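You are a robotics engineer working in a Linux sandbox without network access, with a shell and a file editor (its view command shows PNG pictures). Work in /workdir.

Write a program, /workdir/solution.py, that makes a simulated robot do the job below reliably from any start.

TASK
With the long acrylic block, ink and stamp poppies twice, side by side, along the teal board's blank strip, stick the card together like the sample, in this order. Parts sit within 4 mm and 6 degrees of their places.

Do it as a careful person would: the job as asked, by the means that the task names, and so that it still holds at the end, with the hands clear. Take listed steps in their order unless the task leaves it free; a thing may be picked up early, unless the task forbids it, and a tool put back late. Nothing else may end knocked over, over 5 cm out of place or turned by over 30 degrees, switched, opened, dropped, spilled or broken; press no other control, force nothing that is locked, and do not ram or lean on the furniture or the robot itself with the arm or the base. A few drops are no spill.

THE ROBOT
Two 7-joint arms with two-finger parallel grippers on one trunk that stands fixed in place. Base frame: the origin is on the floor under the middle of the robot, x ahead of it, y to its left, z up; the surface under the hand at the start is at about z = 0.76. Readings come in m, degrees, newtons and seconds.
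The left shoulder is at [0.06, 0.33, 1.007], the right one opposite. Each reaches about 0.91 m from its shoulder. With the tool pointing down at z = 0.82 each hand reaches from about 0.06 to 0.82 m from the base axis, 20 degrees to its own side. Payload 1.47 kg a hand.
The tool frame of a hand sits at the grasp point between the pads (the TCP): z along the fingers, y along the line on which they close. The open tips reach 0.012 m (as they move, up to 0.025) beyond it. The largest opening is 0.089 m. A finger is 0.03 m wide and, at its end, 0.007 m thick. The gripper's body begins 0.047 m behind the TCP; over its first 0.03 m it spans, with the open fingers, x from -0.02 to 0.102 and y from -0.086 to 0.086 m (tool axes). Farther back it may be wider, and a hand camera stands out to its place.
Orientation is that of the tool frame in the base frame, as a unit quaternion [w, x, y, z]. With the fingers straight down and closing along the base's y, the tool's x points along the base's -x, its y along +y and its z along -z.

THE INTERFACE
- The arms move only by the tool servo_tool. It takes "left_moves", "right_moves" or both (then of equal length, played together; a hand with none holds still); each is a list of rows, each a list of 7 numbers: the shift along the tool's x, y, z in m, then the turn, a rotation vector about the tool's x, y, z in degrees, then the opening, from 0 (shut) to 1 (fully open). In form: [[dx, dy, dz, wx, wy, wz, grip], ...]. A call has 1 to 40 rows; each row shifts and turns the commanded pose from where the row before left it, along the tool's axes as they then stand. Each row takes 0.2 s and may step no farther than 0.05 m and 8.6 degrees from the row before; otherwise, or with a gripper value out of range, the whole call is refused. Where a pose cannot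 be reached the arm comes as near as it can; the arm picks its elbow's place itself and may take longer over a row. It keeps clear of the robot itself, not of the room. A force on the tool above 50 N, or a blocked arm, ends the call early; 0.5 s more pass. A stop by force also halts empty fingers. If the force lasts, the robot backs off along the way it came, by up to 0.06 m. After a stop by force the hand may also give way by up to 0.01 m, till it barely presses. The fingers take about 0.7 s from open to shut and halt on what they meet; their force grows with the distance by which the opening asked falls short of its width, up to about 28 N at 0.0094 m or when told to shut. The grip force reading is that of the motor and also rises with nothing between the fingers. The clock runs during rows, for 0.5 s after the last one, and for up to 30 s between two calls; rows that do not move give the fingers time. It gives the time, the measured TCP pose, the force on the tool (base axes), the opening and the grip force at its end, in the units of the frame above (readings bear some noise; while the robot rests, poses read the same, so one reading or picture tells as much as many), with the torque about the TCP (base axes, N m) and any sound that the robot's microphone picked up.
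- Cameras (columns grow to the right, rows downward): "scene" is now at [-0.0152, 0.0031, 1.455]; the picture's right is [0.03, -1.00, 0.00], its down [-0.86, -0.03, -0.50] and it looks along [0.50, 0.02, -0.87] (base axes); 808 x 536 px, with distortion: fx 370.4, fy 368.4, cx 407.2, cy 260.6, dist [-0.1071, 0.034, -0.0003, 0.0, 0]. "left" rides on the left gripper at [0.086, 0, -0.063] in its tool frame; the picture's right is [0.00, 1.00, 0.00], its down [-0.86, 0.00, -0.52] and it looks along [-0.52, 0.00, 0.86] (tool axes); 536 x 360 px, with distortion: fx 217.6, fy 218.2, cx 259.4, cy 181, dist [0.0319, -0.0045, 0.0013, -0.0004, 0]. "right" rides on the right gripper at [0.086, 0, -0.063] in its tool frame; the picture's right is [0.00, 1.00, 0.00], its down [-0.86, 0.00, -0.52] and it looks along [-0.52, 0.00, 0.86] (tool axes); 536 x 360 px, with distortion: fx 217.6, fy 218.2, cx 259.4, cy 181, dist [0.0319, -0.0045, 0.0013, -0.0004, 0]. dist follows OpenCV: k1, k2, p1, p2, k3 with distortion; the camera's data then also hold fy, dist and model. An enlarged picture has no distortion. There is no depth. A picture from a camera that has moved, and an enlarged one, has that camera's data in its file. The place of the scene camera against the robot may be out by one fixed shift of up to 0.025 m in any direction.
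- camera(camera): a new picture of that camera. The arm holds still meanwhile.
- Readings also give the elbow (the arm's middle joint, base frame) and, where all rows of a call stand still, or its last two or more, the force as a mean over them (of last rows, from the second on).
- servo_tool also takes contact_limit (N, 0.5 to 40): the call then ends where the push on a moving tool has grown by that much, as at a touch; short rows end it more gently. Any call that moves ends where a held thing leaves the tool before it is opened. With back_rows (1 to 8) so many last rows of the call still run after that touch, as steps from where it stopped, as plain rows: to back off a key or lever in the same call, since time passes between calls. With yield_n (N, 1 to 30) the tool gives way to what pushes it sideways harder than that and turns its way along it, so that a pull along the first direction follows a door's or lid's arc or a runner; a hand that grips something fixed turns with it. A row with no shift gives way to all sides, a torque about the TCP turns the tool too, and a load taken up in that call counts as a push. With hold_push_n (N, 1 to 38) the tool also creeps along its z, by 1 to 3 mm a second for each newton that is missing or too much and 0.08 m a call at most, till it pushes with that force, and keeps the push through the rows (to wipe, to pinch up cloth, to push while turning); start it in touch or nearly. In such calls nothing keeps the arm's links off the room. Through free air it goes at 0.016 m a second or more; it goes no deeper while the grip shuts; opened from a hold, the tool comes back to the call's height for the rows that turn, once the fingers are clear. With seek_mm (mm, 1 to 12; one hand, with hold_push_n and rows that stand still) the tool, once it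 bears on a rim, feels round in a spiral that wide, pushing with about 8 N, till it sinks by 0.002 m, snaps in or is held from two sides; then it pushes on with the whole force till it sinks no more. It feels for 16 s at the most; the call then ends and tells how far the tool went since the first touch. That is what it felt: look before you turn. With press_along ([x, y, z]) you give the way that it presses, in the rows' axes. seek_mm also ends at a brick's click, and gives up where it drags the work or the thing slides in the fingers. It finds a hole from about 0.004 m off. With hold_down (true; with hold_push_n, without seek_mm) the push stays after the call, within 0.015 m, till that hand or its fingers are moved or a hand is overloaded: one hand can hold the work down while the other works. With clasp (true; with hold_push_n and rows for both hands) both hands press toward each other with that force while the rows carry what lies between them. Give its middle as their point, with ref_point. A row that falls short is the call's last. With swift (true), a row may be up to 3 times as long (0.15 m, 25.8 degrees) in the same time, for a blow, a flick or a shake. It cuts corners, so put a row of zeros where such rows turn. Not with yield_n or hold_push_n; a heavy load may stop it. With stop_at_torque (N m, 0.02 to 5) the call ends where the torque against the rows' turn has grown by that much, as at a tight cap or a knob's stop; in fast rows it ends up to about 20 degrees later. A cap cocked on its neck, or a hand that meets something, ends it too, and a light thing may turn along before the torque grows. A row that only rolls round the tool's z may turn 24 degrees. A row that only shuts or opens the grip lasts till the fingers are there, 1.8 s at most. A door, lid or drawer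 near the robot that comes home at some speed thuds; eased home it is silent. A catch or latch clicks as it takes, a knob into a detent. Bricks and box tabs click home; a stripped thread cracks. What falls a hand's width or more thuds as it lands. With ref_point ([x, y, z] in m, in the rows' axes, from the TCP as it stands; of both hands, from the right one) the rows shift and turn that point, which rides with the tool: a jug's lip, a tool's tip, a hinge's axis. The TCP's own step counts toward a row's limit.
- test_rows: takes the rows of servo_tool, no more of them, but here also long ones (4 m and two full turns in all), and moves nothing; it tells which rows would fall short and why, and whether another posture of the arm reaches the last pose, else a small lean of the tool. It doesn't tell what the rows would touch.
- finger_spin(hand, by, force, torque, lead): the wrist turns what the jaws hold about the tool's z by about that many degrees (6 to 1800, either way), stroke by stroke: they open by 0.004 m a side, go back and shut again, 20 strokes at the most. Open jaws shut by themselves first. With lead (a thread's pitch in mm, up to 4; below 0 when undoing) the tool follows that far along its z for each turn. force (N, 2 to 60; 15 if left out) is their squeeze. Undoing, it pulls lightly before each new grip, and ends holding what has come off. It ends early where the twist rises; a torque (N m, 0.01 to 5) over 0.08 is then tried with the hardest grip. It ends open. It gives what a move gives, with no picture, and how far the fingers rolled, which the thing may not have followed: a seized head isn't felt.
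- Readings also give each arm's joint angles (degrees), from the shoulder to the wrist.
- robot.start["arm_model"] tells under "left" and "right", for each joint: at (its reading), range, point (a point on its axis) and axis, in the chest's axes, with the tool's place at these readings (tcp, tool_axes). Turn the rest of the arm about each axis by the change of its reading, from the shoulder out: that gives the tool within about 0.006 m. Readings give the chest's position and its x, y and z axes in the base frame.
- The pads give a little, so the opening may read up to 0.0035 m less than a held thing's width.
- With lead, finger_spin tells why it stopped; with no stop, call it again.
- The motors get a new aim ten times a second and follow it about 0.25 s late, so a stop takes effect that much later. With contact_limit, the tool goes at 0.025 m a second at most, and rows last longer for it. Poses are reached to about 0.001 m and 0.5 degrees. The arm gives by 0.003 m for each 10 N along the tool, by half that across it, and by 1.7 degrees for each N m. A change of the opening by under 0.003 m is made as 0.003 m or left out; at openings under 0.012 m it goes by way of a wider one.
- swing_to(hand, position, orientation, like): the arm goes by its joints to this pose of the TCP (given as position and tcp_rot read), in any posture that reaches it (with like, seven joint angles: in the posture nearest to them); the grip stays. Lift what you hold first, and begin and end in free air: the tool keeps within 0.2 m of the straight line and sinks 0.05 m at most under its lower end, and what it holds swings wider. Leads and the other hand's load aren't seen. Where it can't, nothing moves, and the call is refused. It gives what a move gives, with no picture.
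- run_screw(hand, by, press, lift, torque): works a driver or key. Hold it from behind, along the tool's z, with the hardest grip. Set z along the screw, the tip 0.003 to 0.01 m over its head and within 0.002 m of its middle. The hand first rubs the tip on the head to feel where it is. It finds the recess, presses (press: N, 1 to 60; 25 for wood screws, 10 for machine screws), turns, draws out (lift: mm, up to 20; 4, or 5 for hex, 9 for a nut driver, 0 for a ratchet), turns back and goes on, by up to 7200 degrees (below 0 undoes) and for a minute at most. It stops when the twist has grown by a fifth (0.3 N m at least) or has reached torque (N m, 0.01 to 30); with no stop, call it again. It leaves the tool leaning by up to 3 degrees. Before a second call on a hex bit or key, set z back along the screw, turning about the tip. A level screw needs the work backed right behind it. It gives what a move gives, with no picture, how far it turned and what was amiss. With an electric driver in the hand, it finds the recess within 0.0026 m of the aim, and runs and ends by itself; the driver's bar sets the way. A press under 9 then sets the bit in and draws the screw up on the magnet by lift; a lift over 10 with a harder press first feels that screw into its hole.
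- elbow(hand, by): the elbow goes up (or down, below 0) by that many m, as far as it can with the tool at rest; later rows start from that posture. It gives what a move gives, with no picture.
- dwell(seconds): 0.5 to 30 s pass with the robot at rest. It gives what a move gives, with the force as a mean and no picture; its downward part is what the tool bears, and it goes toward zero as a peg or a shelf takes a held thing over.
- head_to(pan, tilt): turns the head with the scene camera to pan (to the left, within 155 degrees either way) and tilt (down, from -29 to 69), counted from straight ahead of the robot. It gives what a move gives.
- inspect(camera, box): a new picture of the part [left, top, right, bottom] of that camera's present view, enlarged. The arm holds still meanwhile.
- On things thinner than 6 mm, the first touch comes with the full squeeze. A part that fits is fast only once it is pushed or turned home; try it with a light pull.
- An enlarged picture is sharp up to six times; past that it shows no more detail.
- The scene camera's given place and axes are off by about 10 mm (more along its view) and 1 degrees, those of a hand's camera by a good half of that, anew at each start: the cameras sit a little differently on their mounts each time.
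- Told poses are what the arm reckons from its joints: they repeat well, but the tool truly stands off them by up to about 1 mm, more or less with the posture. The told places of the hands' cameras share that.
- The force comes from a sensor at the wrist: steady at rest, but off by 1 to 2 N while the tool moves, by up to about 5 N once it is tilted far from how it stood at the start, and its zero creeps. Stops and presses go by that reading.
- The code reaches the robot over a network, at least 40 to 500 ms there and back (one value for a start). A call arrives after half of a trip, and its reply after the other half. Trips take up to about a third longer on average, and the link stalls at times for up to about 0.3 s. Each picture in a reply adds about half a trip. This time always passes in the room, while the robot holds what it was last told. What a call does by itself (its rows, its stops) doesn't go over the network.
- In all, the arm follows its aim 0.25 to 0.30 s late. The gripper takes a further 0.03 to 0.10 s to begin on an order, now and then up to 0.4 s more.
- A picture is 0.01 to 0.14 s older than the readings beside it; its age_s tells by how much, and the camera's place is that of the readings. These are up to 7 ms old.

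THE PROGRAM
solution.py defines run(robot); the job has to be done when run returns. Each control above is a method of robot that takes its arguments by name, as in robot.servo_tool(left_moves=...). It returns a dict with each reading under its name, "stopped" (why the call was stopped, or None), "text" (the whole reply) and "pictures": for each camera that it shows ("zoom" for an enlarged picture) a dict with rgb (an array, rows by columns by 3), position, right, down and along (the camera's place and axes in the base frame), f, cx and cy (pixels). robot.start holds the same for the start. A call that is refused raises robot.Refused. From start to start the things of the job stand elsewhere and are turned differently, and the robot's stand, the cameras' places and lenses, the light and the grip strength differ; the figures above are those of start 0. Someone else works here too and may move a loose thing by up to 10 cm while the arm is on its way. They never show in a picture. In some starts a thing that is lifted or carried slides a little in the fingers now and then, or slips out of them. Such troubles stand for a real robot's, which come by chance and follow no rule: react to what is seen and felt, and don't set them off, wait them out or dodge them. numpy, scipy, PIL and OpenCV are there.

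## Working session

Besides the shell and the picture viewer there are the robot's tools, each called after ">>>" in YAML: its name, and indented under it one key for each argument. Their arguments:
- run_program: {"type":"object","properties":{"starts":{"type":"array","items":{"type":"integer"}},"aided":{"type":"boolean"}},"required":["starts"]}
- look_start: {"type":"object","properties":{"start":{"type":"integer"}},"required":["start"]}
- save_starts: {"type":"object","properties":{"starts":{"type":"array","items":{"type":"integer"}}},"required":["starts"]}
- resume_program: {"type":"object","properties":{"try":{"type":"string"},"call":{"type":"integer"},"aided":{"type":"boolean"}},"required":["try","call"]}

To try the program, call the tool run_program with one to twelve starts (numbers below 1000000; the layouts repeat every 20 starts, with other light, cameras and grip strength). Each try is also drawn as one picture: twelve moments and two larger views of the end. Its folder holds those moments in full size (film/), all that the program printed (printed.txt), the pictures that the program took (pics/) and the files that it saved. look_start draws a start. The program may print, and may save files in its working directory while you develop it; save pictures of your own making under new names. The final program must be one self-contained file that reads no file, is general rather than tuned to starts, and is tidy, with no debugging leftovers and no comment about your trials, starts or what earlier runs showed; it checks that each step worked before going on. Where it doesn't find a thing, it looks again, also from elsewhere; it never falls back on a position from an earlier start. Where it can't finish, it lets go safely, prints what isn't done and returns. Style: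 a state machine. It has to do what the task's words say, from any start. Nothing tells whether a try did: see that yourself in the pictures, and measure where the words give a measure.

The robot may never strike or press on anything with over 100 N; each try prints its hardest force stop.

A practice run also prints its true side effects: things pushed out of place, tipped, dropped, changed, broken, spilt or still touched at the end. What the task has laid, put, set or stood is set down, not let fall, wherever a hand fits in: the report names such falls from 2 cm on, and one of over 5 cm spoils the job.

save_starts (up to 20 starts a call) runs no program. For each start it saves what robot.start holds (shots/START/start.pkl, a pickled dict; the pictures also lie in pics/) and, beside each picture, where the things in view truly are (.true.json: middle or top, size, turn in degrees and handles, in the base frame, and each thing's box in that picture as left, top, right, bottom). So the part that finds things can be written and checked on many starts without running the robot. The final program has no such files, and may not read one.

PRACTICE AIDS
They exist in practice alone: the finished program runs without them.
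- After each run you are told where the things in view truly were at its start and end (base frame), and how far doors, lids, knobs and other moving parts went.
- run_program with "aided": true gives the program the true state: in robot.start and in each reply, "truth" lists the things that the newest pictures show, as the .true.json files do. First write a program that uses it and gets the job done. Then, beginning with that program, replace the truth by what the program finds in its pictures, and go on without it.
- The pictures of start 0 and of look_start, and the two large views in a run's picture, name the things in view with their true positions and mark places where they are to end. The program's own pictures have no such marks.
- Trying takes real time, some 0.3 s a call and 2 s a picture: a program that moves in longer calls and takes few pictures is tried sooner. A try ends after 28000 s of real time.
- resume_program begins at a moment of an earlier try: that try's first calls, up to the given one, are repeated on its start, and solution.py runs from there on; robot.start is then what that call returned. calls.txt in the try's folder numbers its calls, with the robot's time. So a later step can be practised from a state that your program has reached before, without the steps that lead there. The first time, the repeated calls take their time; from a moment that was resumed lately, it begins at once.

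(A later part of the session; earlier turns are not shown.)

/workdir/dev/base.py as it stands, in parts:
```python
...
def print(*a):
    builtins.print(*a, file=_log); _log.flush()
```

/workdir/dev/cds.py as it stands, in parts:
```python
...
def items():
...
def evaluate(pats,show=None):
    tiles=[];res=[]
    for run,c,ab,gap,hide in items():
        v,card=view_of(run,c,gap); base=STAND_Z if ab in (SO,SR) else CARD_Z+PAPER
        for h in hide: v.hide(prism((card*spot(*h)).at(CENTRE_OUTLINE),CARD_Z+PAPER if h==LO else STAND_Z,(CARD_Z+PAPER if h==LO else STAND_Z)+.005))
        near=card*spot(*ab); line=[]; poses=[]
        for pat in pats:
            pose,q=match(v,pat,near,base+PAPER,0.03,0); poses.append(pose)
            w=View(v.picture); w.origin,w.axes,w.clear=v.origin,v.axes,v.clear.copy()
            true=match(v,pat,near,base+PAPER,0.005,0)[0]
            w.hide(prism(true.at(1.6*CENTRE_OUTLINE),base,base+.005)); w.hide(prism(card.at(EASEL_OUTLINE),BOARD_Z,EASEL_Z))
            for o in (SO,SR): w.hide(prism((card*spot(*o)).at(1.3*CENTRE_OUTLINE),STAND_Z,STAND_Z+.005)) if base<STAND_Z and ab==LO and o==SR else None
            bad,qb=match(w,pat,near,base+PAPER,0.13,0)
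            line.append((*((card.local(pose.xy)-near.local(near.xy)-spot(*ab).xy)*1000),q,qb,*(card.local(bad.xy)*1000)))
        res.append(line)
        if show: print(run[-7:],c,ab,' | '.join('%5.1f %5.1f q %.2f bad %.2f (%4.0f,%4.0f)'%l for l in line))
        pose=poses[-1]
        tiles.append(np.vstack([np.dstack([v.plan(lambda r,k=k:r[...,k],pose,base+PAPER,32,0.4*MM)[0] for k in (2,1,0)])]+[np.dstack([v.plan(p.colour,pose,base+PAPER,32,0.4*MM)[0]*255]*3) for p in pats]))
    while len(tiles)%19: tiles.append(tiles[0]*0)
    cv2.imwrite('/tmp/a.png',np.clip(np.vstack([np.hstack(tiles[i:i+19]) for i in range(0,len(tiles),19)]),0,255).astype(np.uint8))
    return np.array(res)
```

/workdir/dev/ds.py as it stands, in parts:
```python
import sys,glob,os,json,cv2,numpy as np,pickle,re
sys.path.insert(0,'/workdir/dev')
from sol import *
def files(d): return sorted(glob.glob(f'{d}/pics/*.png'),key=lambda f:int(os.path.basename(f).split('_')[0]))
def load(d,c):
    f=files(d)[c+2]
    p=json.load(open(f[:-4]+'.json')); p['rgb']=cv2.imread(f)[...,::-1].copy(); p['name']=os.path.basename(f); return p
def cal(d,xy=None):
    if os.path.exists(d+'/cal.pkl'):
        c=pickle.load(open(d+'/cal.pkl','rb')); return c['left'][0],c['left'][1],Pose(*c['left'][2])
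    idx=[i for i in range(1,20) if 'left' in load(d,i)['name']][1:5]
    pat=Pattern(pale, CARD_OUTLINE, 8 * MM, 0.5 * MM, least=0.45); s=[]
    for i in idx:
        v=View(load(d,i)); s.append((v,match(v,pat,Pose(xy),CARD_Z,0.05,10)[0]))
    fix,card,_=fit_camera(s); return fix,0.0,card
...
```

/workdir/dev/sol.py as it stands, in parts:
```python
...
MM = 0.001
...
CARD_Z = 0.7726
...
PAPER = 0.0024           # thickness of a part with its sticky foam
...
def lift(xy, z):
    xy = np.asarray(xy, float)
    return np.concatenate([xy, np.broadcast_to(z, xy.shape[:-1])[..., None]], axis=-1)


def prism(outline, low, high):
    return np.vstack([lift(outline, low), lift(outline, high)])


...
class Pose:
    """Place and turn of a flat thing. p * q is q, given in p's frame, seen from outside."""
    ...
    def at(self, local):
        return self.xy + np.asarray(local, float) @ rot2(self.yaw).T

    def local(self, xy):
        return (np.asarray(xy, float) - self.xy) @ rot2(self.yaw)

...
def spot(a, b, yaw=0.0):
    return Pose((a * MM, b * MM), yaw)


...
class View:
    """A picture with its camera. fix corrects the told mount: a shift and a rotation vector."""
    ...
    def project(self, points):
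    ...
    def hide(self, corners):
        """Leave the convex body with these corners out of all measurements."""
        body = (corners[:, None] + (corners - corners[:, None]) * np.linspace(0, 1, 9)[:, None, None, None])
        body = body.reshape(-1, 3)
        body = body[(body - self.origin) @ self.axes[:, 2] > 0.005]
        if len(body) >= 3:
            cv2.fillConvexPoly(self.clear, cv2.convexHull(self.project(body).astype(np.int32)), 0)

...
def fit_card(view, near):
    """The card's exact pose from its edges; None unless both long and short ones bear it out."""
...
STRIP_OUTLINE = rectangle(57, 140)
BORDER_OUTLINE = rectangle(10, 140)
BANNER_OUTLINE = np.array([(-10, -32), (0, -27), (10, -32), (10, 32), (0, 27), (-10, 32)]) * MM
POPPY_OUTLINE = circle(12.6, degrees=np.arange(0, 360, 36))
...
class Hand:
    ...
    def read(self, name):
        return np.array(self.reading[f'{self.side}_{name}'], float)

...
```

View /workdir/runs/074_start57/film.png

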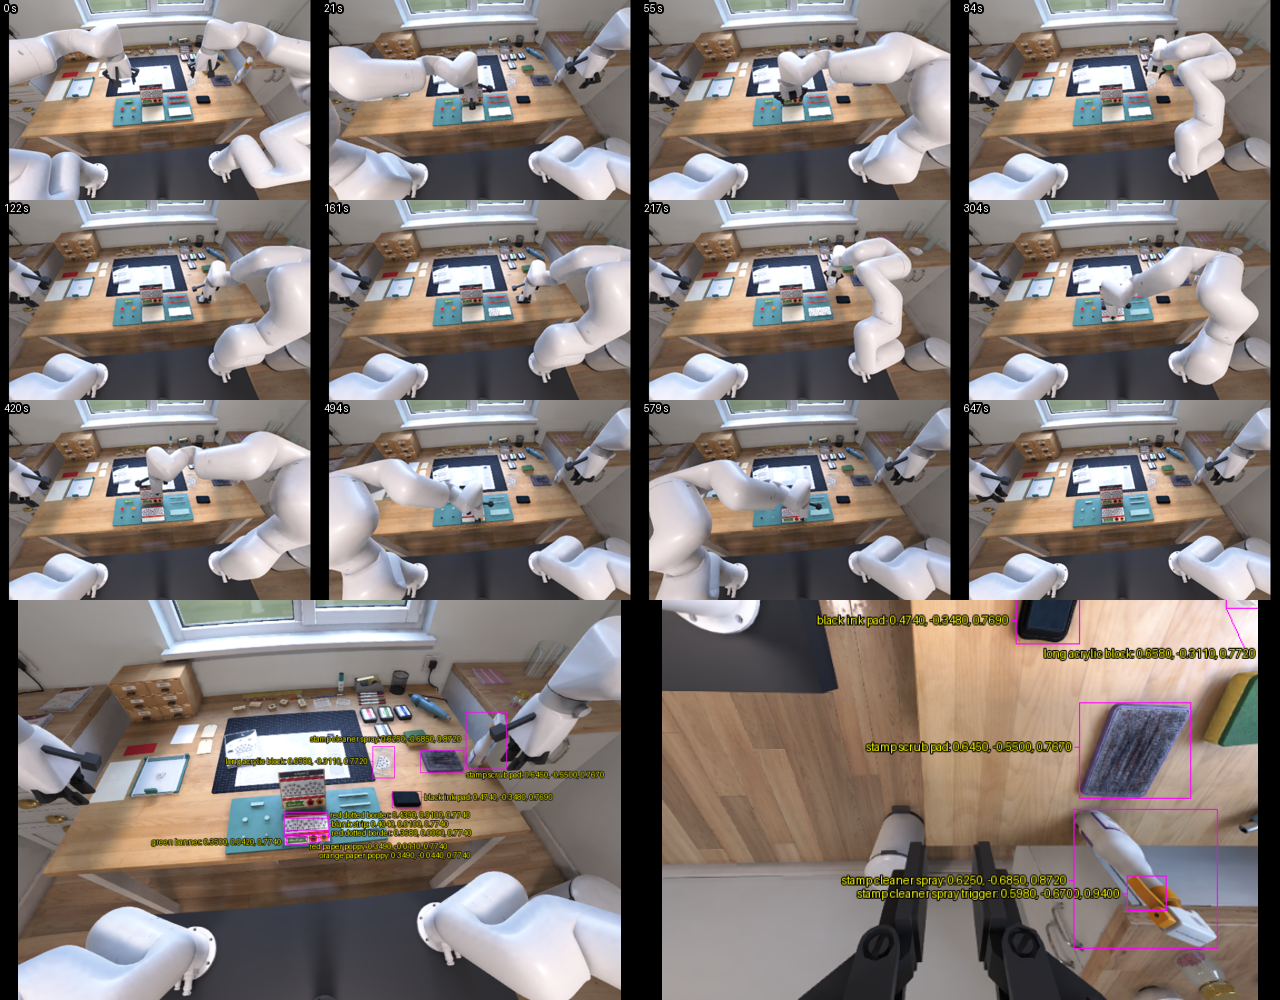

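```bash
cd /workdir; cat > dev/judge.py <<'EOF'
import sys
sys.path.insert(0,'/workdir/dev')
from ds import *
GO=[(13.5,0),(-20.5,0),(47.5,0),(-40,32),(-40,-21),(-40,-52),(-40,-21),(-40,-52)]
def judge(run, data):
    tiles=[]
    for s,(card_xy,truth) in data.items():
        d=f'/workdir/runs/{run}_start{s}'
        fix,lev,card0=cal(d,card_xy)
        n=len(files(d))-3
        v=View(load(d,n),fix)
        near=Pose(np.array(truth[0][:2])-(0.0135,0),truth[0][2]+90)
        c=fit_card(v,near); c=fit_card(v,c or near) or c
        off=np.array(card_xy)-card0.xy           # hand's reckoning against the truth
        end=Pose(c.xy+off,c.yaw-card0.yaw)
        out=[]
        for (x,y,yaw),g in zip(truth,GO):
            e=end.local((x,y))*1000-g; out.append((np.hypot(*e),yaw+90-end.yaw))
        print(s,'card moved',np.round((end.xy-card_xy)*1000,1),round(end.yaw,1),'| mm',' '.join(f'{a:.1f}' for a,b in out),'| deg',' '.join(f'{b:.0f}' for a,b in out))
        # the strip with its prints, from a higher view
        best=None
        for i in range(n,n-60,-1):
            p=load(d,i)
            if 'left' not in p['name']: continue
            w=View(p,fix); a,b=np.meshgrid(np.linspace(62,-62,248),np.linspace(78,-78,312),indexing='ij')
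            px=w.project(lift(c.at(np.stack([a,b],-1)*MM),CARD_Z+PAPER)).astype(np.float32)
            img=cv2.remap(p['rgb'],px,None,cv2.INTER_LINEAR); dark=(img.max(-1)<45).mean()
            if best is None or (i>n-6 and dark<best[0]): best=(dark,img)
        img=best[1].copy(); cv2.putText(img,str(s),(4,16),0,0.6,(255,255,0),2); tiles.append(img)
    while len(tiles)%4: tiles.append(np.zeros_like(tiles[0]))
    cv2.imwrite('/tmp/a.png',np.vstack([np.hstack(tiles[i:i+4]) for i in range(0,len(tiles),4)])[...,::-1])
EOF
cat > /tmp/j74.py <<'EOF'
import sys; sys.path.insert(0,'/workdir/dev')
from judge import *
judge('074',{
50:((.345,-.04),[(.357,-.04,-90),(.321,-.04,-90),(.391,-.04,-90),(.303,-.009,-90),(.302,-.061,-91),(.302,-.092,-89),(.303,-.061,-91),(.302,-.092,-91)]),
51:((.295,.16),[(.305,.16,-90),(.269,.159,-90),(.34,.159,-90),(.25,.192,-90),(.251,.14,-89),(.25,.108,-91),(.251,.139,-89),(.249,.107,-84)]),
52:((.295,.06),[(.308,.06,-91),(.273,.06,-92),(.344,.06,-92),(.254,.092,-90),(.254,.039,-90),(.253,.008,-91),(.254,.038,-90),(.253,.008,-90)]),
53:((.345,-.04),[(.359,-.039,-91),(.324,-.04,-92),(.395,-.04,-91),(.306,-.008,-90),(.305,-.061,-90),(.303,-.093,-91),(.305,-.061,-89),(.303,-.092,-90)]),
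54:((.345,.11),[(.355,.11,-89),(.319,.108,-90),(.39,.11,-89),(.3,.141,-90),(.3,.088,-90),(.3,.058,-90),(.3,.088,-90),(.3,.056,-90)]),
55:((.295,.06),[(.31,.06,-90),(.275,.061,-90),(.345,.061,-90),(.255,.093,-90),(.256,.039,-92),(.255,.007,-93),(.256,.039,-90),(.256,.008,-91)]),
56:((.395,.06),[(.409,.06,-90),(.374,.059,-89),(.445,.061,-89),(.356,.093,-90),(.355,.038,-90),(.355,.007,-92),(.356,.038,-91),(.356,.007,-91)]),
57:((.395,.01),[(.404,.01,-90),(.368,.009,-90),(.439,.01,-90),(.35,.042,-90),(.349,-.011,-90),(.349,-.044,-92),(.35,-.011,-90),(.349,-.043,-89)]),
58:((.445,.01),[(.457,.009,-89),(.422,.01,-89),(.492,.01,-88),(.404,.042,-89),(.402,-.011,-89),(.403,-.042,-89),(.404,-.011,-90),(.404,-.042,-91)]),
59:((.345,.01),[(.356,.01,-90),(.321,.01,-90),(.392,.01,-90),(.304,.043,-91),(.302,-.012,-92),(.301,-.043,-91),(.302,-.013,-89),(.302,-.043,-90)]),
})
EOF
python3 /tmp/j74.py
```

```text
Traceback (most recent call last):
  File "/tmp/j74.py", line 3, in <module>
    judge('074',{
    ~~~~~^^^^^^^^
  File "/workdir/dev/judge.py", line 15, in judge
    end=Pose(c.xy+off,c.yaw-card0.yaw)
             ^^^^
AttributeError: 'NoneType' object has no attribute 'xy'
```

```bash
cd /workdir; python3 - <<'EOF'
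s=open('dev/judge.py').read()
s=s.replace("""        c=fit_card(v,near); c=fit_card(v,c or near) or c
        off=np.array(card_xy)-card0.xy           # hand's reckoning against the truth
""","""        off=np.array(card_xy)-card0.xy           # hand's reckoning against the truth
        near=Pose(near.xy-off,0.5*near.yaw)
        for (x,y,yaw),o in zip(truth,[STRIP_OUTLINE,BORDER_OUTLINE,BORDER_OUTLINE,BANNER_OUTLINE,POPPY_OUTLINE,POPPY_OUTLINE]):
            v.hide(prism(Pose(np.array((x,y))-off,yaw+90).at(o),CARD_Z,CARD_Z+PAPER))
        c=None
        for da in (0,1,-1,2,-2):
            c=c or fit_card(v,near*spot(da,0))
        if c is None: print(s,'no fit'); continue
""")
open('dev/judge.py','w').write(s)
EOF
python3 /tmp/j74.py
```

```text
50 card moved [-2.4 -0. ] 0.0 | mm 0.9 1.1 0.9 1.1 0.6 0.6 0.4 0.6 | deg -0 -0 -0 -0 -1 1 -1 -1
51 card moved [-5. -0.] 0.1 | mm 1.5 1.1 2.7 0.1 1.5 0.1 1.0 1.4 | deg -0 -0 -0 -0 1 -1 1 6
52 card moved [-0.8 -0.1] -0.0 | mm 0.3 0.7 2.3 0.2 0.2 1.2 1.0 1.2 | deg -1 -2 -2 0 0 -1 0 0
53 card moved [0.2 0.3] -0.0 | mm 0.8 0.8 2.3 0.8 0.4 2.5 0.4 2.2 | deg -1 -2 -1 0 0 -1 1 0
54 card moved [-4.7 -0.4] 0.3 | mm 1.3 1.7 2.2 0.4 0.6 0.8 0.6 1.5 | deg 1 -0 1 -0 -0 -0 -0 -0
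55 card moved [1.2 0.1] -0.2 | mm 0.3 1.1 1.7 1.5 0.2 1.6 0.2 0.2 | deg 0 0 0 0 -2 -3 0 -1
56 card moved [ 0.3 -0.4] 0.1 | mm 0.4 1.0 2.5 1.6 0.6 0.7 0.8 0.8 | deg -0 1 1 -0 -0 -2 -1 -1
57 card moved [-5.3 -1. ] 0.3 | mm 1.2 1.2 2.0 1.3 1.4 1.2 1.2 1.0 | deg -0 -0 -0 -0 -0 -2 -0 1
58 card moved [-2.3 -0.2] 0.3 | mm 1.2 0.4 1.8 1.5 0.9 0.4 1.3 1.2 | deg 1 1 2 1 1 1 -0 -1
59 card moved [-1.9 -0.7] 0.0 | mm 1.0 1.8 1.5 2.0 1.2 2.2 1.7 1.2 | deg -0 -0 -0 -1 -2 -1 1 -0
```

View /tmp/a.png

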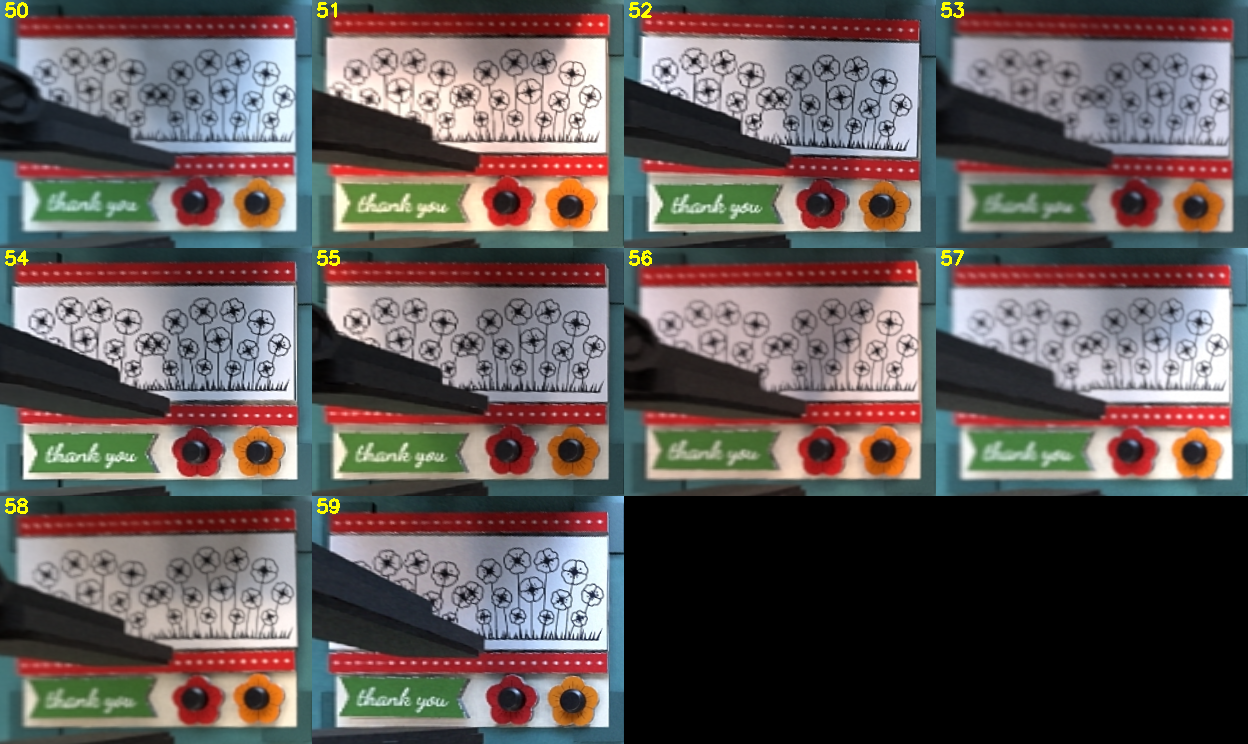

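```bash
cd /workdir; for d in runs/070_start4*; do echo "== $d"; awk '/^[A-Z_]+ /{st=$0} /true (teal|cream|sample)/{print substr(st,1,40), "|", $0}' $d/log.txt | cut -c1-130; done | head -120
```

```text
== runs/070_start42
 |       true sample card easel: (404, -40, 831, -90, 0)
 |       true teal layout board: (335, -40, 769, -90, 0)
 |       true cream card base: (295, -40, 772, -90, 0)
PICK red poppy call 404 t 564.4 cpu 42 |       true teal layout board: (336, -40, 769, -90, 0)
PICK orange poppy's centre call 479 t 66 |       true cream card base: (296, -40, 772, -90, 0)
PICK orange poppy's centre call 479 t 66 |       true sample card easel: (405, -40, 831, -90, 0)
== runs/070_start43
 |       true sample card easel: (554, 160, 831, -90, 0)
 |       true cream card base: (445, 160, 772, -90, 0)
 |       true teal layout board: (485, 160, 769, -90, 0)
PICK red poppy's centre call 529 t 740.2 |       true cream card base: (444, 160, 772, -90, 0)
PICK red poppy's centre call 529 t 740.2 |       true sample card easel: (553, 160, 831, -90, 0)
== runs/070_start44
 |       true sample card easel: (404, 110, 831, -90, 0)
 |       true teal layout board: (335, 110, 769, -90, 0)
 |       true cream card base: (295, 110, 772, -90, 0)
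PICK red poppy's centre call 529 t 635.0 |       true cream card base: (294, 110, 772, -90, 0)
PICK red poppy's centre call 529 t 635.0 |       true sample card easel: (403, 110, 831, -90, 0)
== runs/070_start45
 |       true sample card easel: (554, 110, 831, -90, 0)
 |       true cream card base: (445, 110, 772, -90, 0)
 |       true teal layout board: (485, 110, 769, -90, 0)
PICK lower border call 244 t 348.2 cpu 2 |       true sample card easel: (553, 110, 831, -90, 0)
PRESS lower border call 266 t 379.8 cpu  |       true cream card base: (444, 110, 772, -90, 0)
PICK upper border call 296 t 428.2 cpu 3 |       true teal layout board: (484, 110, 769, -90, 0)
PICK orange poppy call 367 t 533.9 cpu 3 |       true cream card base: (443, 110, 772, -90, 0)
PICK orange poppy call 367 t 533.9 cpu 3 |       true teal layout board: (483, 110, 769, -90, 0)
PICK orange poppy call 367 t 533.9 cpu 3 |       true sample card easel: (552, 110, 831, -90, 0)
PICK banner call 455 t 659.7 cpu 38 |       true sample card easel: (551, 110, 831, -90, 0)
PICK banner call 455 t 659.7 cpu 38 |       true teal layout board: (482, 110, 769, -90, 0)
PICK banner call 455 t 659.7 cpu 38 |       true cream card base: (442, 110, 772, -90, 0)
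PRESS banner call 480 t 694.6 cpu 39 |       true cream card base: (442, 109, 772, -90, 0)
PICK red poppy's centre call 529 t 758.1 |       true cream card base: (441, 109, 772, -90, 0)
PICK red poppy's centre call 529 t 758.1 |       true teal layout board: (481, 110, 769, -90, 0)
PICK red poppy's centre call 529 t 758.1 |       true sample card easel: (550, 110, 831, -90, 0)
== runs/070_start46
 |       true sample card easel: (404, 10, 831, -90, 0)
 |       true teal layout board: (335, 10, 769, -90, 0)
SURVEY  call 0 t 0 cpu 0 |       true cream card base: (295, 10, 772, -90, 0)
PICK orange poppy's centre call 496 t 57 |       true teal layout board: (336, 10, 769, -90, 0)
== runs/070_start47
 |       true sample card easel: (454, 60, 831, -90, 0)
 |       true cream card base: (345, 60, 772, -90, 0)
 |       true teal layout board: (385, 60, 769, -90, 0)
== runs/070_start48
 |       true sample card easel: (454, 60, 831, -90, 0)
 |       true teal layout board: (385, 60, 769, -90, 0)
 |       true cream card base: (345, 60, 772, -90, 0)
PICK lower border call 265 t 396.3 cpu 3 |       true sample card easel: (453, 60, 831, -90, 0)
PICK lower border call 265 t 396.3 cpu 3 |       true cream card base: (344, 60, 772, -90, 0)
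PICK lower border call 265 t 396.3 cpu 3 |       true teal layout board: (384, 60, 769, -90, 0)
PICK upper border call 320 t 483.5 cpu 3 |       true sample card easel: (452, 60, 831, -90, 0)
PICK upper border call 320 t 483.5 cpu 3 |       true cream card base: (343, 60, 772, -90, 0)
NUDGE upper border call 345 t 521.3 cpu  |       true sample card easel: (456, 58, 831, -89, 0)
NUDGE upper border call 345 t 521.3 cpu  |       true sample card easel: (459, 58, 831, -87, 0)
PICK orange poppy call 387 t 591.3 cpu 4 |       true teal layout board: (383, 60, 769, -90, 0)
PICK orange poppy's centre call 517 t 78 |       true cream card base: (342, 60, 772, -90, 0)
PICK red poppy's centre call 555 t 836.5 |       true sample card easel: (458, 58, 831, -87, 0)
== runs/070_start49
 |       true sample card easel: (404, 160, 831, -90, 0)
 |       true teal layout board: (335, 160, 769, -90, 0)
 |       true cream card base: (295, 160, 772, -90, 0)
PICK lower border call 260 t 342.4 cpu 3 |       true sample card easel: (403, 160, 831, -90, 0)
PICK lower border call 260 t 342.4 cpu 3 |       true cream card base: (294, 160, 772, -90, 0)
PICK upper border call 311 t 416.0 cpu 3 |       true teal layout board: (334, 160, 769, -90, 0)
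PICK orange poppy call 383 t 514.8 cpu 3 |       true cream card base: (293, 161, 772, -90, 0)
PICK orange poppy call 383 t 514.8 cpu 3 |       true sample card easel: (402, 160, 831, -90, 0)
PRESS orange poppy call 403 t 540.8 cpu  |       true cream card base: (293, 160, 772, -90, 0)
PICK red poppy call 421 t 569.8 cpu 40 |       true teal layout board: (333, 160, 769, -90, 0)
PICK banner call 463 t 624.6 cpu 42 |       true sample card easel: (401, 160, 831, -90, 0)
PICK banner call 463 t 624.6 cpu 42 |       true cream card base: (292, 160, 772, -90, 0)
PICK orange poppy's centre call 504 t 67 |       true cream card base: (292, 159, 772, -90, 0)
PICK orange poppy's centre call 504 t 67 |       true teal layout board: (332, 160, 769, -90, 0)
PICK orange poppy's centre call 504 t 67 |       true sample card easel: (400, 160, 831, -90, 0)
PICK red poppy's centre call 544 t 722.8 |       true cream card base: (291, 159, 772, -89, 0)
PICK red poppy's centre call 544 t 722.8 |       true teal layout board: (331, 160, 769, -89, 0)
PICK red poppy's centre call 544 t 722.8 |       true sample card easel: (399, 161, 831, -89, 0)
```

```bash
cd /workdir; awk '/^PICK/{p=1} /^LAY/{p=0} p' runs/070_start45/log.txt | grep -v "pic " | sed -n '/PICK strip/,$p' | cut -c1-150 | head -90
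```

```text
PICK strip call 194 t 275.0 cpu 22
   settle off [-0.1, -0.3, -0.1] yaw -0.1 n 196 j7 -52.2
   touch False at [435.4, -61.0, 794.7] tip 774.9 low 795.2 F [0.2, 0.0, -0.3]
      true blank strip: (436, -62, 780, -90, 0)
   open 53.0 gap 57.1 gf 13.1 at [435.6, -61.1, 796.0] F [1.4, -0.5, 2.0]
   see strip (434.0,-61.1,0.4) q 0.94 near (435.6,-61.1,0.2) base 778.8 card (-10.7,-172.0,0.1)
   held (-0.0,-1.6,90.0) hang 17.2 gap 57.1 gf 13.1
      true blank strip: (435, -62, 794, -90, 0)
PICK lower border call 244 t 348.2 cpu 27
   settle off [-0.8, 0.5, 0.4] yaw 0.1 n 249 j7 114.5
   touch False at [513.6, -61.7, 798.5] tip 772.5 low 798.7 F [-0.2, 0.0, 0.0]
      true red dotted border: (514, -62, 780, -90, 0)
      true red dotted border: (556, -62, 780, -90, 0)
      true sample card easel: (553, 110, 831, -90, 0)
   open 6.0 gap 10.1 gf 18.9 at [514.0, -61.8, 798.5] F [0.8, -0.3, -0.2]
   see lower border (513.4,-61.4,0.2) q 0.95 near (514.0,-61.8,0.4) base 778.8 card (69.3,-172.3,0.1)
   held (0.4,0.6,270.0) hang 19.7 gap 10.1 gf 18.9
      true blank strip: (458, 111, 774, -90, 0)
      true red dotted border: (513, -62, 795, -90, 0)
PICK upper border call 296 t 428.2 cpu 31
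   settle off [-0.1, -0.1, -0.2] yaw -0.0 n 299 j7 111.1
   touch False at [555.4, -61.7, 798.0] tip 772.0 low 798.7 F [0.0, 0.0, 0.5]
      true red dotted border: (421, 109, 774, -90, 0)
      true red dotted border: (555, -62, 780, -90, 0)
      true green banner: (553, 269, 780, -90, 0)
      true teal layout board: (484, 110, 769, -90, 0)
   open 6.0 gap 10.1 gf 18.5 at [554.8, -61.4, 799.0] F [0.2, -0.6, -0.3]
   see upper border (554.6,-61.7,-0.1) q 0.96 near (554.8,-61.4,0.2) base 778.8 card (111.3,-172.8,-0.2)
   held (-0.3,0.2,270.0) hang 20.2 gap 10.1 gf 18.5
      true blank strip: (457, 111, 774, -90, 0)
      true red dotted border: (555, -62, 795, -90, 0)
PICK orange poppy call 367 t 533.9 cpu 35
   settle off [0.0, 0.2, 0.4] yaw 0.0 n 371 j7 -102.9
   touch False at [490.4, 236.5, 798.7] tip 773.4 low 798.7 F [0.0, 0.4, 0.0]
      true green banner: (552, 270, 780, -90, 0)
      true red paper poppy: (492, 308, 780, -90, 0)
      true orange paper poppy: (491, 236, 780, -90, 0)
      true black poppy centre: (428, 308, 781, -90, 0)
      true black poppy centre: (428, 236, 781, -90, 0)
      true cream card base: (443, 110, 772, -90, 0)
      true teal layout board: (483, 110, 769, -90, 0)
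      true sample card easel: (552, 110, 831, -90, 0)
   open 20.0 gap 23.9 gf 17.6 at [490.9, 236.2, 799.4] F [0.6, 0.6, 0.2]
   see orange poppy (489.3,236.1,1.4) q 0.81 near (490.9,236.2,-1.0) base 778.8 card (45.3,125.8,1.8)
   held (-0.6,1.5,-72.0) hang 20.6 gap 23.9 gf 17.6
      true orange paper poppy: (490, 236, 795, -90, 0)
PICK red poppy call 407 t 594.1 cpu 37
   settle off [-0.3, 0.7, -0.0] yaw 0.1 n 412 j7 -75.2
   touch False at [490.1, 308.6, 799.0] tip 773.7 low 798.7 F [0.1, 0.5, -0.1]
      true blank strip: (456, 111, 774, -90, 0)
      true red dotted border: (420, 109, 774, -90, 0)
      true red dotted border: (491, 111, 774, -90, 0)
      true green banner: (551, 270, 780, -90, 0)
      true red paper poppy: (491, 308, 780, -90, 0)
      true black poppy centre: (427, 308, 781, -90, 0)
      true black poppy centre: (427, 236, 781, -90, 0)
   open 20.0 gap 23.9 gf 18.9 at [490.1, 308.9, 798.9] F [0.7, 0.9, 0.5]
   see red poppy (489.3,307.3,0.1) q 0.87 near (490.1,308.9,-0.8) base 778.8 card (47.3,196.9,0.1)
   held (-1.3,1.2,-108.0) hang 20.1 gap 23.9 gf 18.9
      true red paper poppy: (490, 308, 795, -90, 0)
PICK banner call 455 t 659.7 cpu 38
   settle off [-0.3, 0.1, 0.4] yaw 0.1 n 460 j7 86.5
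   touch False at [549.7, 270.1, 799.0] tip 773.4 low 798.8 F [0.3, -0.3, 0.0]
      true green banner: (550, 270, 780, -90, 0)
      true red paper poppy: (401, 89, 774, -91, 0)
      true orange paper poppy: (401, 58, 774, -91, 0)
      true black poppy centre: (426, 308, 781, -90, 0)
      true black poppy centre: (426, 236, 781, -90, 0)
      true sample card easel: (551, 110, 831, -90, 0)
      true teal layout board: (482, 110, 769, -90, 0)
      true cream card base: (442, 110, 772, -90, 0)
   open 16.0 gap 19.9 gf 17.6 at [549.7, 270.2, 799.1] F [1.0, 0.4, 0.5]
   see banner (548.7,270.8,0.6) q 0.95 near (549.7,270.2,0.6) base 778.8 card (107.6,160.7,0.6)
   held (-0.6,-1.0,-270.0) hang 20.3 gap 19.9 gf 17.6
      true green banner: (549, 270, 794, -90, 0)
PICK orange poppy's centre call 497 t 717.2 cpu 41
   settle off [0.2, -0.1, 0.2] yaw -0.1 n 499 j7 -53.3
   touch False at [425.0, 235.8, 803.6] tip 777.7 low 803.7 F [0.0, -0.2, 0.2]
      true blank strip: (455, 110, 774, -89, 0)
      true red dotted border: (419, 109, 774, -90, 0)
      true red dotted border: (490, 110, 774, -89, 0)
      true green banner: (402, 141, 774, -89, 0)
      true orange paper poppy: (400, 57, 774, -91, 0)
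      true black poppy centre: (425, 308, 781, -90, 0)
      true black poppy centre: (425, 236, 781, -90, 1)
   open 8.0 gap 12.0 gf 17.8 at [425.1, 235.6, 803.8] F [0.9, 0.4, 3.6]
   see orange poppy's centre (423.7,236.0,0.0) q 0.87 near (425.1,235.6,0.0) base 778.8 card (-16.8,126.2,-0.1)
   held (0.4,1.4,-90.0) hang 25.0 gap 12.0 gf 17.8
      true black poppy centre: (424, 237, 790, -90, 1)
PICK red poppy's centre call 529 t 758.1 cpu 42
```

```bash
cd /workdir; awk '/^PICK orange poppy call/{p=1} /^PICK banner/{p=0} p' runs/070_start45/log.txt | grep -v "   lift " | cut -c1-140 | head -110 | grep -E "^[A-Z]|true (blank|red dot|cream|orange)|dab|cardfit|touch"
```

```text
PICK orange poppy call 367 t 533.9 cpu 35
   touch False at [490.4, 236.5, 798.7] tip 773.4 low 798.7 F [0.0, 0.4, 0.0]
      true orange paper poppy: (491, 236, 780, -90, 0)
      true cream card base: (443, 110, 772, -90, 0)
      true orange paper poppy: (490, 236, 795, -90, 0)
LAY orange poppy call 375 t 543.2 cpu 35
      true orange paper poppy: (460, 59, 794, -90, 0)
      true orange paper poppy: (403, 60, 794, -90, 0)
      true orange paper poppy: (404, 59, 787, -90, 0)
   cardfit (441.6,110.0,-0.2) rel (-1.4,-0.7,0.2)
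      true orange paper poppy: (400, 58, 787, -90, 0)
      true orange paper poppy: (401, 58, 787, -90, 0)
      true orange paper poppy: (401, 58, 786, -90, 1)
      true orange paper poppy: (401, 58, 787, -90, 1)
      true orange paper poppy: (401, 58, 783, -90, 1)
   touch False at [401.5, 58.3, 801.4] tip 775.5 low 801.9 F [0.7, 0.1, 0.3]
      true orange paper poppy: (401, 58, 774, -92, 0)
FIND orange poppy call 387 t 557.3 cpu 35
   cardfit (442.1,110.3,-0.0) rel (0.5,0.3,0.2)
PRESS orange poppy call 390 t 563.7 cpu 36
   dab True tip 780.9 'clock: 578.3\nleft_position: [0.4006, 0.0584, 0.8054]\nleft_tcp_rot: [-0.046, 0.706, -0.705, 0.049]\nleft_force: [0.7
FIND orange poppy call 400 t 580.2 cpu 36
   cardfit (441.9,110.4,-0.0) rel (-0.2,0.1,-0.0)
NEXT orange poppy call 404 t 588.2 cpu 36
FIND red poppy call 404 t 588.2 cpu 36
PICK red poppy call 407 t 594.1 cpu 37
   touch False at [490.1, 308.6, 799.0] tip 773.7 low 798.7 F [0.1, 0.5, -0.1]
      true blank strip: (456, 111, 774, -90, 0)
      true red dotted border: (420, 109, 774, -90, 0)
      true red dotted border: (491, 111, 774, -90, 0)
LAY red poppy call 416 t 604.6 cpu 37
   cardfit (441.4,110.2,0.1) rel (-0.6,-0.2,0.1)
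   touch False at [400.2, 90.5, 801.4] tip 775.5 low 801.9 F [0.3, -0.2, 0.5]
FIND red poppy call 428 t 619.3 cpu 37
   cardfit (441.0,110.3,0.0) rel (-0.3,0.2,-0.1)
BRUSH red poppy call 431 t 623.7 cpu 37
   touch False at [423.4, 88.2, 801.8] tip 776.5 low 801.5 F [0.2, -0.5, 0.4]
FIND red poppy call 437 t 631.4 cpu 37
   cardfit (441.4,110.2,0.1) rel (0.4,-0.2,0.1)
PRESS red poppy call 440 t 634.2 cpu 37
   dab True tip 780.5 'clock: 644.6\nleft_position: [0.4005, 0.0889, 0.805]\nleft_tcp_rot: [-0.05, 0.705, -0.705, 0.05]\nleft_force: [0.5, 0
```

```bash
cd /workdir; cp solution.py dev/final_v74.py; cp -r dev/parts dev/parts_v74; cat dev/exp32.py; cat dev/drops.sh; dev/drops.sh 071 | cut -c1-170 | head -70
```

```text
out = open('exp.txt', 'w')
def log(*a): print(*a, file=out, flush=True)
class P:
    def __init__(s, robot):
        s.robot = robot; s.j = j = Job(robot); j.survey(); j.calibrate_hand(j.left); s.h = j.left
        for p in j.parts: p.pose = s.h.card * p.stand
    def truth(s, name):
        ts = [t for t in s.h.reading.get('truth', []) if t['name'] == name] or [t for t in s.robot.camera(camera='left')['truth'] if t['name'] == name]
        return ts[0]
    def put(s, part, ab):
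        j, h = s.j, s.h; j.to_do = [part]; j.locate(part); j.pick()
        h.move((j.hand_pose(part, h.card * spot(*ab)), j.carry_height(part))); h.touch(CARD_Z + part.depth - 3 * MM); j.release(part, CARD_Z); s.home = h.card * spot(*ab)
    def trial(s, part, name, label, preload=6, squeeze=4, lean=0, roll=0, wide=10):
        j, h = s.j, s.h
        t = s.truth(name); part.base = CARD_Z; part.pose = Pose(t['centre'][:2], t['yaw'] + 90).turned_towards(0, part.symmetry); z0 = t['centre'][2]
        pose = (part.pose * spot(0, 0, 90)); reach = tip_reach(part.width + wide * MM); h.rise_to(0.81)
        side = rot2(pose.yaw) @ (1, 0); over = 13 * MM * np.sign(lean) * np.cos(np.radians(lean))
        h.fly(Pose(pose.xy - over * side, pose.yaw), 0.815, part.width + wide * MM); h.settle(Pose(pose.xy - over * side, pose.yaw), CARD_Z + 5 * MM + reach + 15 * MM * abs(np.sin(np.radians(lean))))
        if lean:
            for a in np.linspace(0, lean, int(np.ceil(abs(lean) / 12)) + 1)[1:]:
                tips = h.aim + h.axes.apply((0, 0, reach)); ax = Rotation.from_rotvec(lift(a * rot2(h.yaw) @ (0, 1), 0), degrees=True) * downward(h.yaw)
                mid = Rotation.concatenate([h.axes, ax]).mean(); h.send([h.row_to(tips - x.apply((0, 0, reach)), x) for x in (mid, ax)])
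        h.touch(h.aim[2] - 10 * MM); zt = h.position[2]; text = ''; stage = 'close'
        try:
            h.shift((0, 0, tip_reach(part.width) - reach - 0.3 * MM * preload))
            h.set_opening(part.width - squeeze * MM)
            text = f"gap {h.read('finger_gap')*1000:.1f} gf {h.read('grasp_force')} dz {(h.position[2]-zt)*1000:.1f} Fz {h.push[2]:.1f}"
            d = s.home.xy - part.pose.xy; d = lift(np.array((0, 0.025 * (1 if d[1] > 0 else -1))), 0)
            for stage, by in (('lift', (0, 0, 4 * MM)), ('lift2', (0, 0, 7 * MM)), ('go', d), ('back', -d), ('go2', d), ('back2', -d), ('home', lift(s.home.xy - part.pose.xy, 0))):
                h.shift(by)
                if not h.holding: raise Setback('')
                if stage in ('lift2', 'back2'): t = s.truth(name); text += f" up {(t['centre'][2]-z0)*1000:.0f} t{t['tilt']:.0f}"
            h.touch(h.aim[2] - 14 * MM); ok = 'OK  '
        except Setback as e: ok = 'LOST ' + stage
        with suppress(Setback): h.set_opening(part.width + 10 * MM)
        for _ in range(2):
            with suppress(Setback): h.rise_to(0.82)
        for _ in range(6):
            rv = (h.axes.inv() * downward(h.yaw)).as_rotvec(); n = int(np.degrees(np.linalg.norm(rv)) // 7) + 1; a0 = h.axes
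            h.send([h.row_to(h.aim, a0 * Rotation.from_rotvec(rv * i / n)) for i in range(1, n + 1)]); break
        log(name[:5], label, ok, text)
def run(robot):
    x = P(robot)
    for k, name, ab in ((5, 'green banner', (-25, 0)), (4, 'red paper poppy', (22, 0))):
        part = x.j.parts[k]; x.put(part, ab)
        for rep in range(3):
            for label, kw in (('pre6', {}), ('lean6', dict(lean=6)), ('lean12', dict(lean=12)), ('lean24', dict(lean=24)), ('pre6 sq0.7', dict(squeeze=0.7)), ('pre10 shut', dict(preload=10, squeeze=19))):
                x.trial(part, name, label, **kw)
    x.h.park()
#!/bin/bash
for d in /workdir/runs/$1_start*; do echo "== $(basename $d)"; grep -E "^DROP|^RESULT|SETBACK|^FINAL|CLING" $d/log.txt | grep -v "lay dropped" | sed 's/   SETBACK /  ! /' | cut -c1-190 | uniq -c | sed 's/^ *1 //; s/^ *//'; done
== 071_start3
DROP strip at (18.3,-124.5,0.0)
4   ! pick the fingers missed the strip
2   ! find the strip is not seen clearly
! pick the fingers missed the strip
! find the strip is not seen clearly
RESULT strip FAILED picks 6 nudges 0 at (89.6,-171.9,-0.1) base 775.0
DROP lower border at (17.8,-51.2,0.0)
! pick the fingers landed on something at the lower border
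4   ! pick stopped in row 1 (right hand): the held thing left the tool; the commanded pose is now the measured one
RESULT lower border ok picks 7 nudges 0 err (0.1,-1.0,0.2)
DROP upper border at (34.6,-171.6,-0.4)
! pick the fingers missed the upper border
2   ! pick the fingers landed on something at the upper border
! pick the fingers missed the upper border
3   ! pick the fingers landed on something at the upper border
RESULT upper border FAILED picks 8 nudges 0 at (41.9,-172.1,-0.2) base 775.0
DROP orange poppy at (17.4,78.1,-0.5)
! pick the fingers missed the orange poppy
! pick the fingers landed on something at the orange poppy
RESULT orange poppy ok picks 4 nudges 0 err (0.3,-0.5,1.0)
DROP red poppy at (17.1,172.6,-0.7)
3   ! pick the fingers missed the red poppy
! pick stopped in row 1 (left hand): the held thing left the tool; the commanded pose is now the measured one
! pick the fingers missed the red poppy
! pick stopped in row 1 (left hand): the held thing left the tool; the commanded pose is now the measured one
! pick the fingers missed the red poppy
RESULT red poppy FAILED picks 8 nudges 0 at (20.2,169.4,-3.1) base 771.0
DROP banner at (-1.3,32.0,0.0)
7   ! pick the fingers landed on something at the banner
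RESULT banner FAILED picks 8 nudges 0 at (-0.5,32.7,0.7) base 772.6
DROP orange poppy's centre at (-34.8,-52.0,0.0)
RESULT orange poppy's centre ok picks 1 nudges 0 err (1.6,-1.6,-0.4)
FINAL card [0.442, 0.159, 0.773] -90.0 | blastr 23,-123,-6,z5 | redbor 0,-2,0,z3 | redbor -3,-171,0,z7 | greban 40,1,1,z3 | redpop 60,191,-3,z0 | orapop 1,-1,1,z3 | blace
== 071_start5
DROP strip at (18.6,-60.3,0.1)
4   ! pick the fingers missed the strip
3   ! find the strip is not seen clearly
! pick the fingers missed the strip
RESULT strip FAILED picks 7 nudges 0 at (90.5,-171.0,-0.0) base 772.6
DROP lower border at (18.6,-100.1,0.0)
RESULT lower border ok picks 2 nudges 6 err (0.1,-1.4,0.4)
DROP upper border at (18.6,-115.0,-0.3)
RESULT upper border ok picks 2 nudges 0 err (1.4,1.3,-0.4)
DROP orange poppy at (19.0,-23.7,-0.2)
3   ! pick the fingers landed on something at the orange poppy
! pick the fingers missed the orange poppy
3   ! pick the fingers landed on something at the orange poppy
RESULT orange poppy FAILED picks 8 nudges 0 at (19.9,-22.5,-3.1) base 775.0
DROP red poppy at (-6.8,-21.0,0.0)
7   ! pick the fingers landed on something at the red poppy
RESULT red poppy FAILED picks 8 nudges 0 at (-7.8,-20.5,-0.1) base 775.0
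DROP banner at (18.6,110.3,0.3)
! pick the fingers missed the banner
! recover stopped in row 2 (left hand): the held thing left the tool; the commanded pose is now the measured one
! pick stopped in row 1 (left hand): the held thing left the tool; the commanded pose is now the measured one
! pick the fingers missed the banner
2   ! pick stopped in row 1 (left hand): the held thing left the tool; the commanded pose is now the measured one
! pick the fingers missed the banner
! pick stopped in row 1 (left hand): the held thing left the tool; the commanded pose is now the measured one
RESULT banner FAILED picks 8 nudges 0 at (28.8,111.2,0.8) base 771.0
FINAL card [0.446, 0.11, 0.772] -90.0 | blastr 1,2,0,z2 | redbor 0,0,0,z2 | redbor 1,3,0,z2 | greban 70,80,1,z0 | redpop 33,1,0,z4 | orapop 60,29,-4,z4 | blacen 25,219,0,
== 071_start7
DROP strip at (17.2,-104.5,-0.2)
7   ! pick the fingers missed the strip
RESULT strip FAILED picks 8 nudges 0 at (87.1,-167.9,-0.8) base 775.0
DROP lower border at (38.5,-172.4,0.9)
7   ! pick the fingers landed on something at the lower border
RESULT lower border FAILED picks 8 nudges 0 at (39.7,-173.0,3.0) base 775.0
DROP upper border at (17.2,-21.8,-0.1)
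```

```bash
cd /workdir; for d in runs/0[2-7]*_start*; do [ -f $d/log.txt ] || continue; case $d in runs/071*|runs/072*|runs/073*) continue;; esac; n=$(awk '/^[A-Z_]+ /{st=$1" "$2" "$3" "$4} /SETBACK/ && /(left the tool|slipped out)/{print "   " st " :: " substr($0,12,60)}' $d/log.txt | head -3); [ -n "$n" ] && echo "$d" && echo "$n"; done | head -120; ls -d runs/* | wc -l
```

```text
runs/020_start0
   LAY strip call 195 :: lay stopped in row 7 (right hand): the held thing left the t
runs/029_start12
   LAY red poppy call :: lay stopped in row 7 (left hand): the held thing left the to
runs/029_start2
   PICK acrylic block call :: pick stopped in row 2 (right hand): the held thing left the 
   LAY orange poppy call :: lay stopped in row 6 (left hand): the held thing left the to
runs/038_start0
   RECOVER orange poppy's centre :: recover stopped in row 3 (left hand): the held thing left th
runs/040_start0
   INK acrylic block call :: ink stopped in row 3 (right hand): the held thing left the t
   RECOVER acrylic block call :: recover stopped in row 1 (right hand): the held thing left t
runs/040_start4
   PUT_BACK acrylic block call :: put_back stopped in row 15 (right hand): the held thing left
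   PUT_BACK acrylic block call :: put_back the acrylic block slipped out
runs/056_start10
   PUT_BACK acrylic block call :: put_back stopped in row 1 (right hand): the held thing left 
runs/056_start9
   LAY strip call 218 :: lay stopped in row 7 (right hand): the held thing left the t
   RECOVER strip call 219 :: recover stopped in row 1 (right hand): the held thing left t
runs/067_start10
   LAY orange poppy's centre :: lay stopped in row 4 (left hand): the held thing left the to
132
```

```bash
cd /workdir; awk '/^LAY strip/{p=1} p' runs/056_start9/log.txt | grep -v "pic \|lift " | cut -c1-150 | head -60; cat runs/07[23]_start*/exp.txt | cut -c1-110 | grep -i "lean1[02]"
```

```text
LAY strip call 218 t 246.1 cpu 30
   STOP 219 stopped in row 7 (right hand): the held thing left the tool; the commanded pose is now the measured one
      true blank strip: (314, 161, 774, -91, 0)
   SETBACK lay stopped in row 7 (right hand): the held thing left the tool; the commanded pose is now the measured one
RECOVER strip call 219 t 248.4 cpu 30
   STOP 220 stopped in row 1 (right hand): the held thing left the tool; the commanded pose is now the measured one
   SETBACK recover stopped in row 1 (right hand): the held thing left the tool; the commanded pose is now the measured one
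RECOVER strip call 220 t 249.3 cpu 30
   see strip None q 0.63 near (315.8,158.6,-0.5) base 760.0
   see strip (315.0,158.9,-1.0) q 0.94 near (315.8,158.6,-0.5) base 772.6 card (18.3,0.3,-0.5)
   see strip (315.3,161.8,-1.0) q 0.80 near (315.8,158.6,-0.5) base 778.8 card (18.6,3.1,-0.5)
   see strip None q 0.52 near (315.0,158.9,-1.0) base 760.0
   see strip None q 0.53 near (315.0,158.9,-1.0) base 760.0
   see strip (315.0,158.5,-1.0) q 0.95 near (315.0,158.9,-1.0) base 771.0 card (18.3,-0.2,-0.5)
   see strip (314.7,158.1,-1.0) q 0.94 near (315.0,158.9,-1.0) base 771.0 card (18.0,-0.5,-0.5)
   see strip (315.0,158.9,-1.0) q 0.96 near (315.0,158.9,-1.0) base 772.6 card (18.3,0.3,-0.5)
   see strip (314.7,158.9,-1.0) q 0.95 near (315.0,158.9,-1.0) base 772.6 card (18.0,0.3,-0.5)
   see strip (315.0,159.7,-1.0) q 0.90 near (315.0,158.9,-1.0) base 775.0 card (18.3,1.1,-0.5)
   see strip (314.8,160.4,-1.0) q 0.90 near (315.0,158.9,-1.0) base 775.0 card (18.1,1.7,-0.5)
   see strip (315.4,160.9,-0.9) q 0.72 near (315.0,158.9,-1.0) base 778.8 card (18.7,2.2,-0.4)
   see strip (315.1,162.5,-1.0) q 0.74 near (315.0,158.9,-1.0) base 778.8 card (18.4,3.8,-0.5)
   see strip None q 0.61 near (315.0,158.9,-1.0) base 781.2
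   see strip None q 0.64 near (315.0,158.9,-1.0) base 781.2
FIND strip call 229 t 258.6 cpu 37
   see strip (314.7,158.9,-1.0) q 0.95 near (314.7,158.9,-1.0) base 772.6 card (18.0,0.3,-0.5)
   cardfit (296.5,159.3,-0.5) rel (-0.1,0.4,-0.1)
   LAID strip pressed False err (4.7,-0.2,-0.4) gap 1000.0
NUDGE strip call 232 t 267.6 cpu 38
   aim (13.5,0.0,0.0)
   open 0.0 gap 0.0 gf 22.9 at [315.6, 159.2, 831.1] F [0.2, 0.0, 0.1]
   settle off [0.4, -0.6, -0.2] yaw -0.1 n 237 j7 -14.4
   touch False at [354.7, 206.5, 799.4] tip 774.1 low 798.7 F [-0.2, 0.3, 0.4]
      true blank strip: (312, 161, 774, -90, 0)
   sweep [-8.0, 0.1, 0.0] stop False at [49.5, 47.9] z 774.1 F [0.1, 0.1, 0.3]
FIND strip call 240 t 276.5 cpu 38
   see strip (312.4,159.0,-0.5) q 0.93 near (312.4,159.0,-1.0) base 772.6 card (15.8,-0.1,0.1)
   cardfit (295.4,159.0,-0.4) rel (-1.1,-0.3,0.1)
   LAID strip pressed False err (3.5,0.2,-0.1) gap 1000.0
NUDGE strip call 243 t 279.9 cpu 39
   aim (13.5,0.0,0.0)
   open 0.0 gap 0.0 gf 20.3 at [311.9, 158.9, 830.8] F [0.2, -0.2, 0.1]
   settle off [0.3, 0.1, -0.1] yaw -0.1 n 247 j7 -14.8
   touch False at [352.5, 206.9, 798.8] tip 773.5 low 798.7 F [0.4, 0.3, -0.1]
      true blank strip: (310, 161, 774, -90, 0)
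   sweep [-6.5, 0.0, 0.0] stop False at [50.1, 47.6] z 773.0 F [0.8, 0.4, 0.0]
FIND strip call 250 t 287.6 cpu 39
   see strip (311.4,159.0,-0.4) q 0.95 near (310.6,159.0,-0.5) base 772.6 card (16.0,0.1,0.0)
   cardfit (296.2,159.0,-0.5) rel (0.9,0.0,-0.1)
   LAID strip pressed False err (1.7,0.1,0.1) gap 1000.0
PRESS strip call 253 t 291.0 cpu 40
   open 0.0 gap 0.0 gf 20.7 at [310.8, 158.2, 830.5] F [0.1, -0.1, 0.3]
   settle off [0.4, 0.5, 0.6] yaw 0.0 n 258 j7 -10.9
   touch True at [312.5, 194.5, 800.0] tip 774.7 low 797.3 F [-0.2, -0.3, 0.8]
   press 6 [-0.5,0.1,-0.2][-0.3,-2.0,9.1] [-0.5,0.2,0.0][0.7,-0.4,2.9]
      true blank strip: (310, 160, 774, -90, 0)
   wiped F [-0.4, 1.7, 2.8]
   settle off [0.8, -0.3, -0.4] yaw 0.0 n 274 j7 -14.8
   touch True at [312.3, 124.3, 800.3] tip 775.0 low 797.3 F [-0.2, 0.1, 0.9]
   press 5 [-0.7,-0.9,-0.3][-2.0,-3.8,8.8] [-0.8,-0.9,-0.1][-0.3,0.1,0.9]
   wiped F [-0.3, 0.0, 0.5]
green lean10 pre6 OK   gap 20.0 gf 15.9 dz 0.3 Fz 4.8 -> gap 20.0 gf 16.4 up 14 tilt 0
green lean10 pre6 OK   gap 20.0 gf 17.0 dz 0.2 Fz 6.4 -> gap 20.0 gf 17.0 up 13 tilt 0
green lean12 OK   gap 20.0 gf 18.4 dz 0.6 Fz 6.0 up 8 t1 up 8 t1
green lean12 OK   gap 20.0 gf 14.7 dz 0.5 Fz 5.5 up 9 t1 up 9 t1
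green lean12 OK   gap 20.0 gf 16.7 dz 0.3 Fz 4.1 up 9 t1 up 9 t1
red p lean12 OK   gap 25.2 gf 18.1 dz 0.0 Fz 7.1 up 9 t0 up 9 t1
red p lean12 LOST lift gap 24.8 gf 17.6 dz 0.4 Fz 5.0
red p lean12 OK   gap 25.2 gf 17.4 dz 0.5 Fz 5.8 up 9 t1 up 8 t1
```

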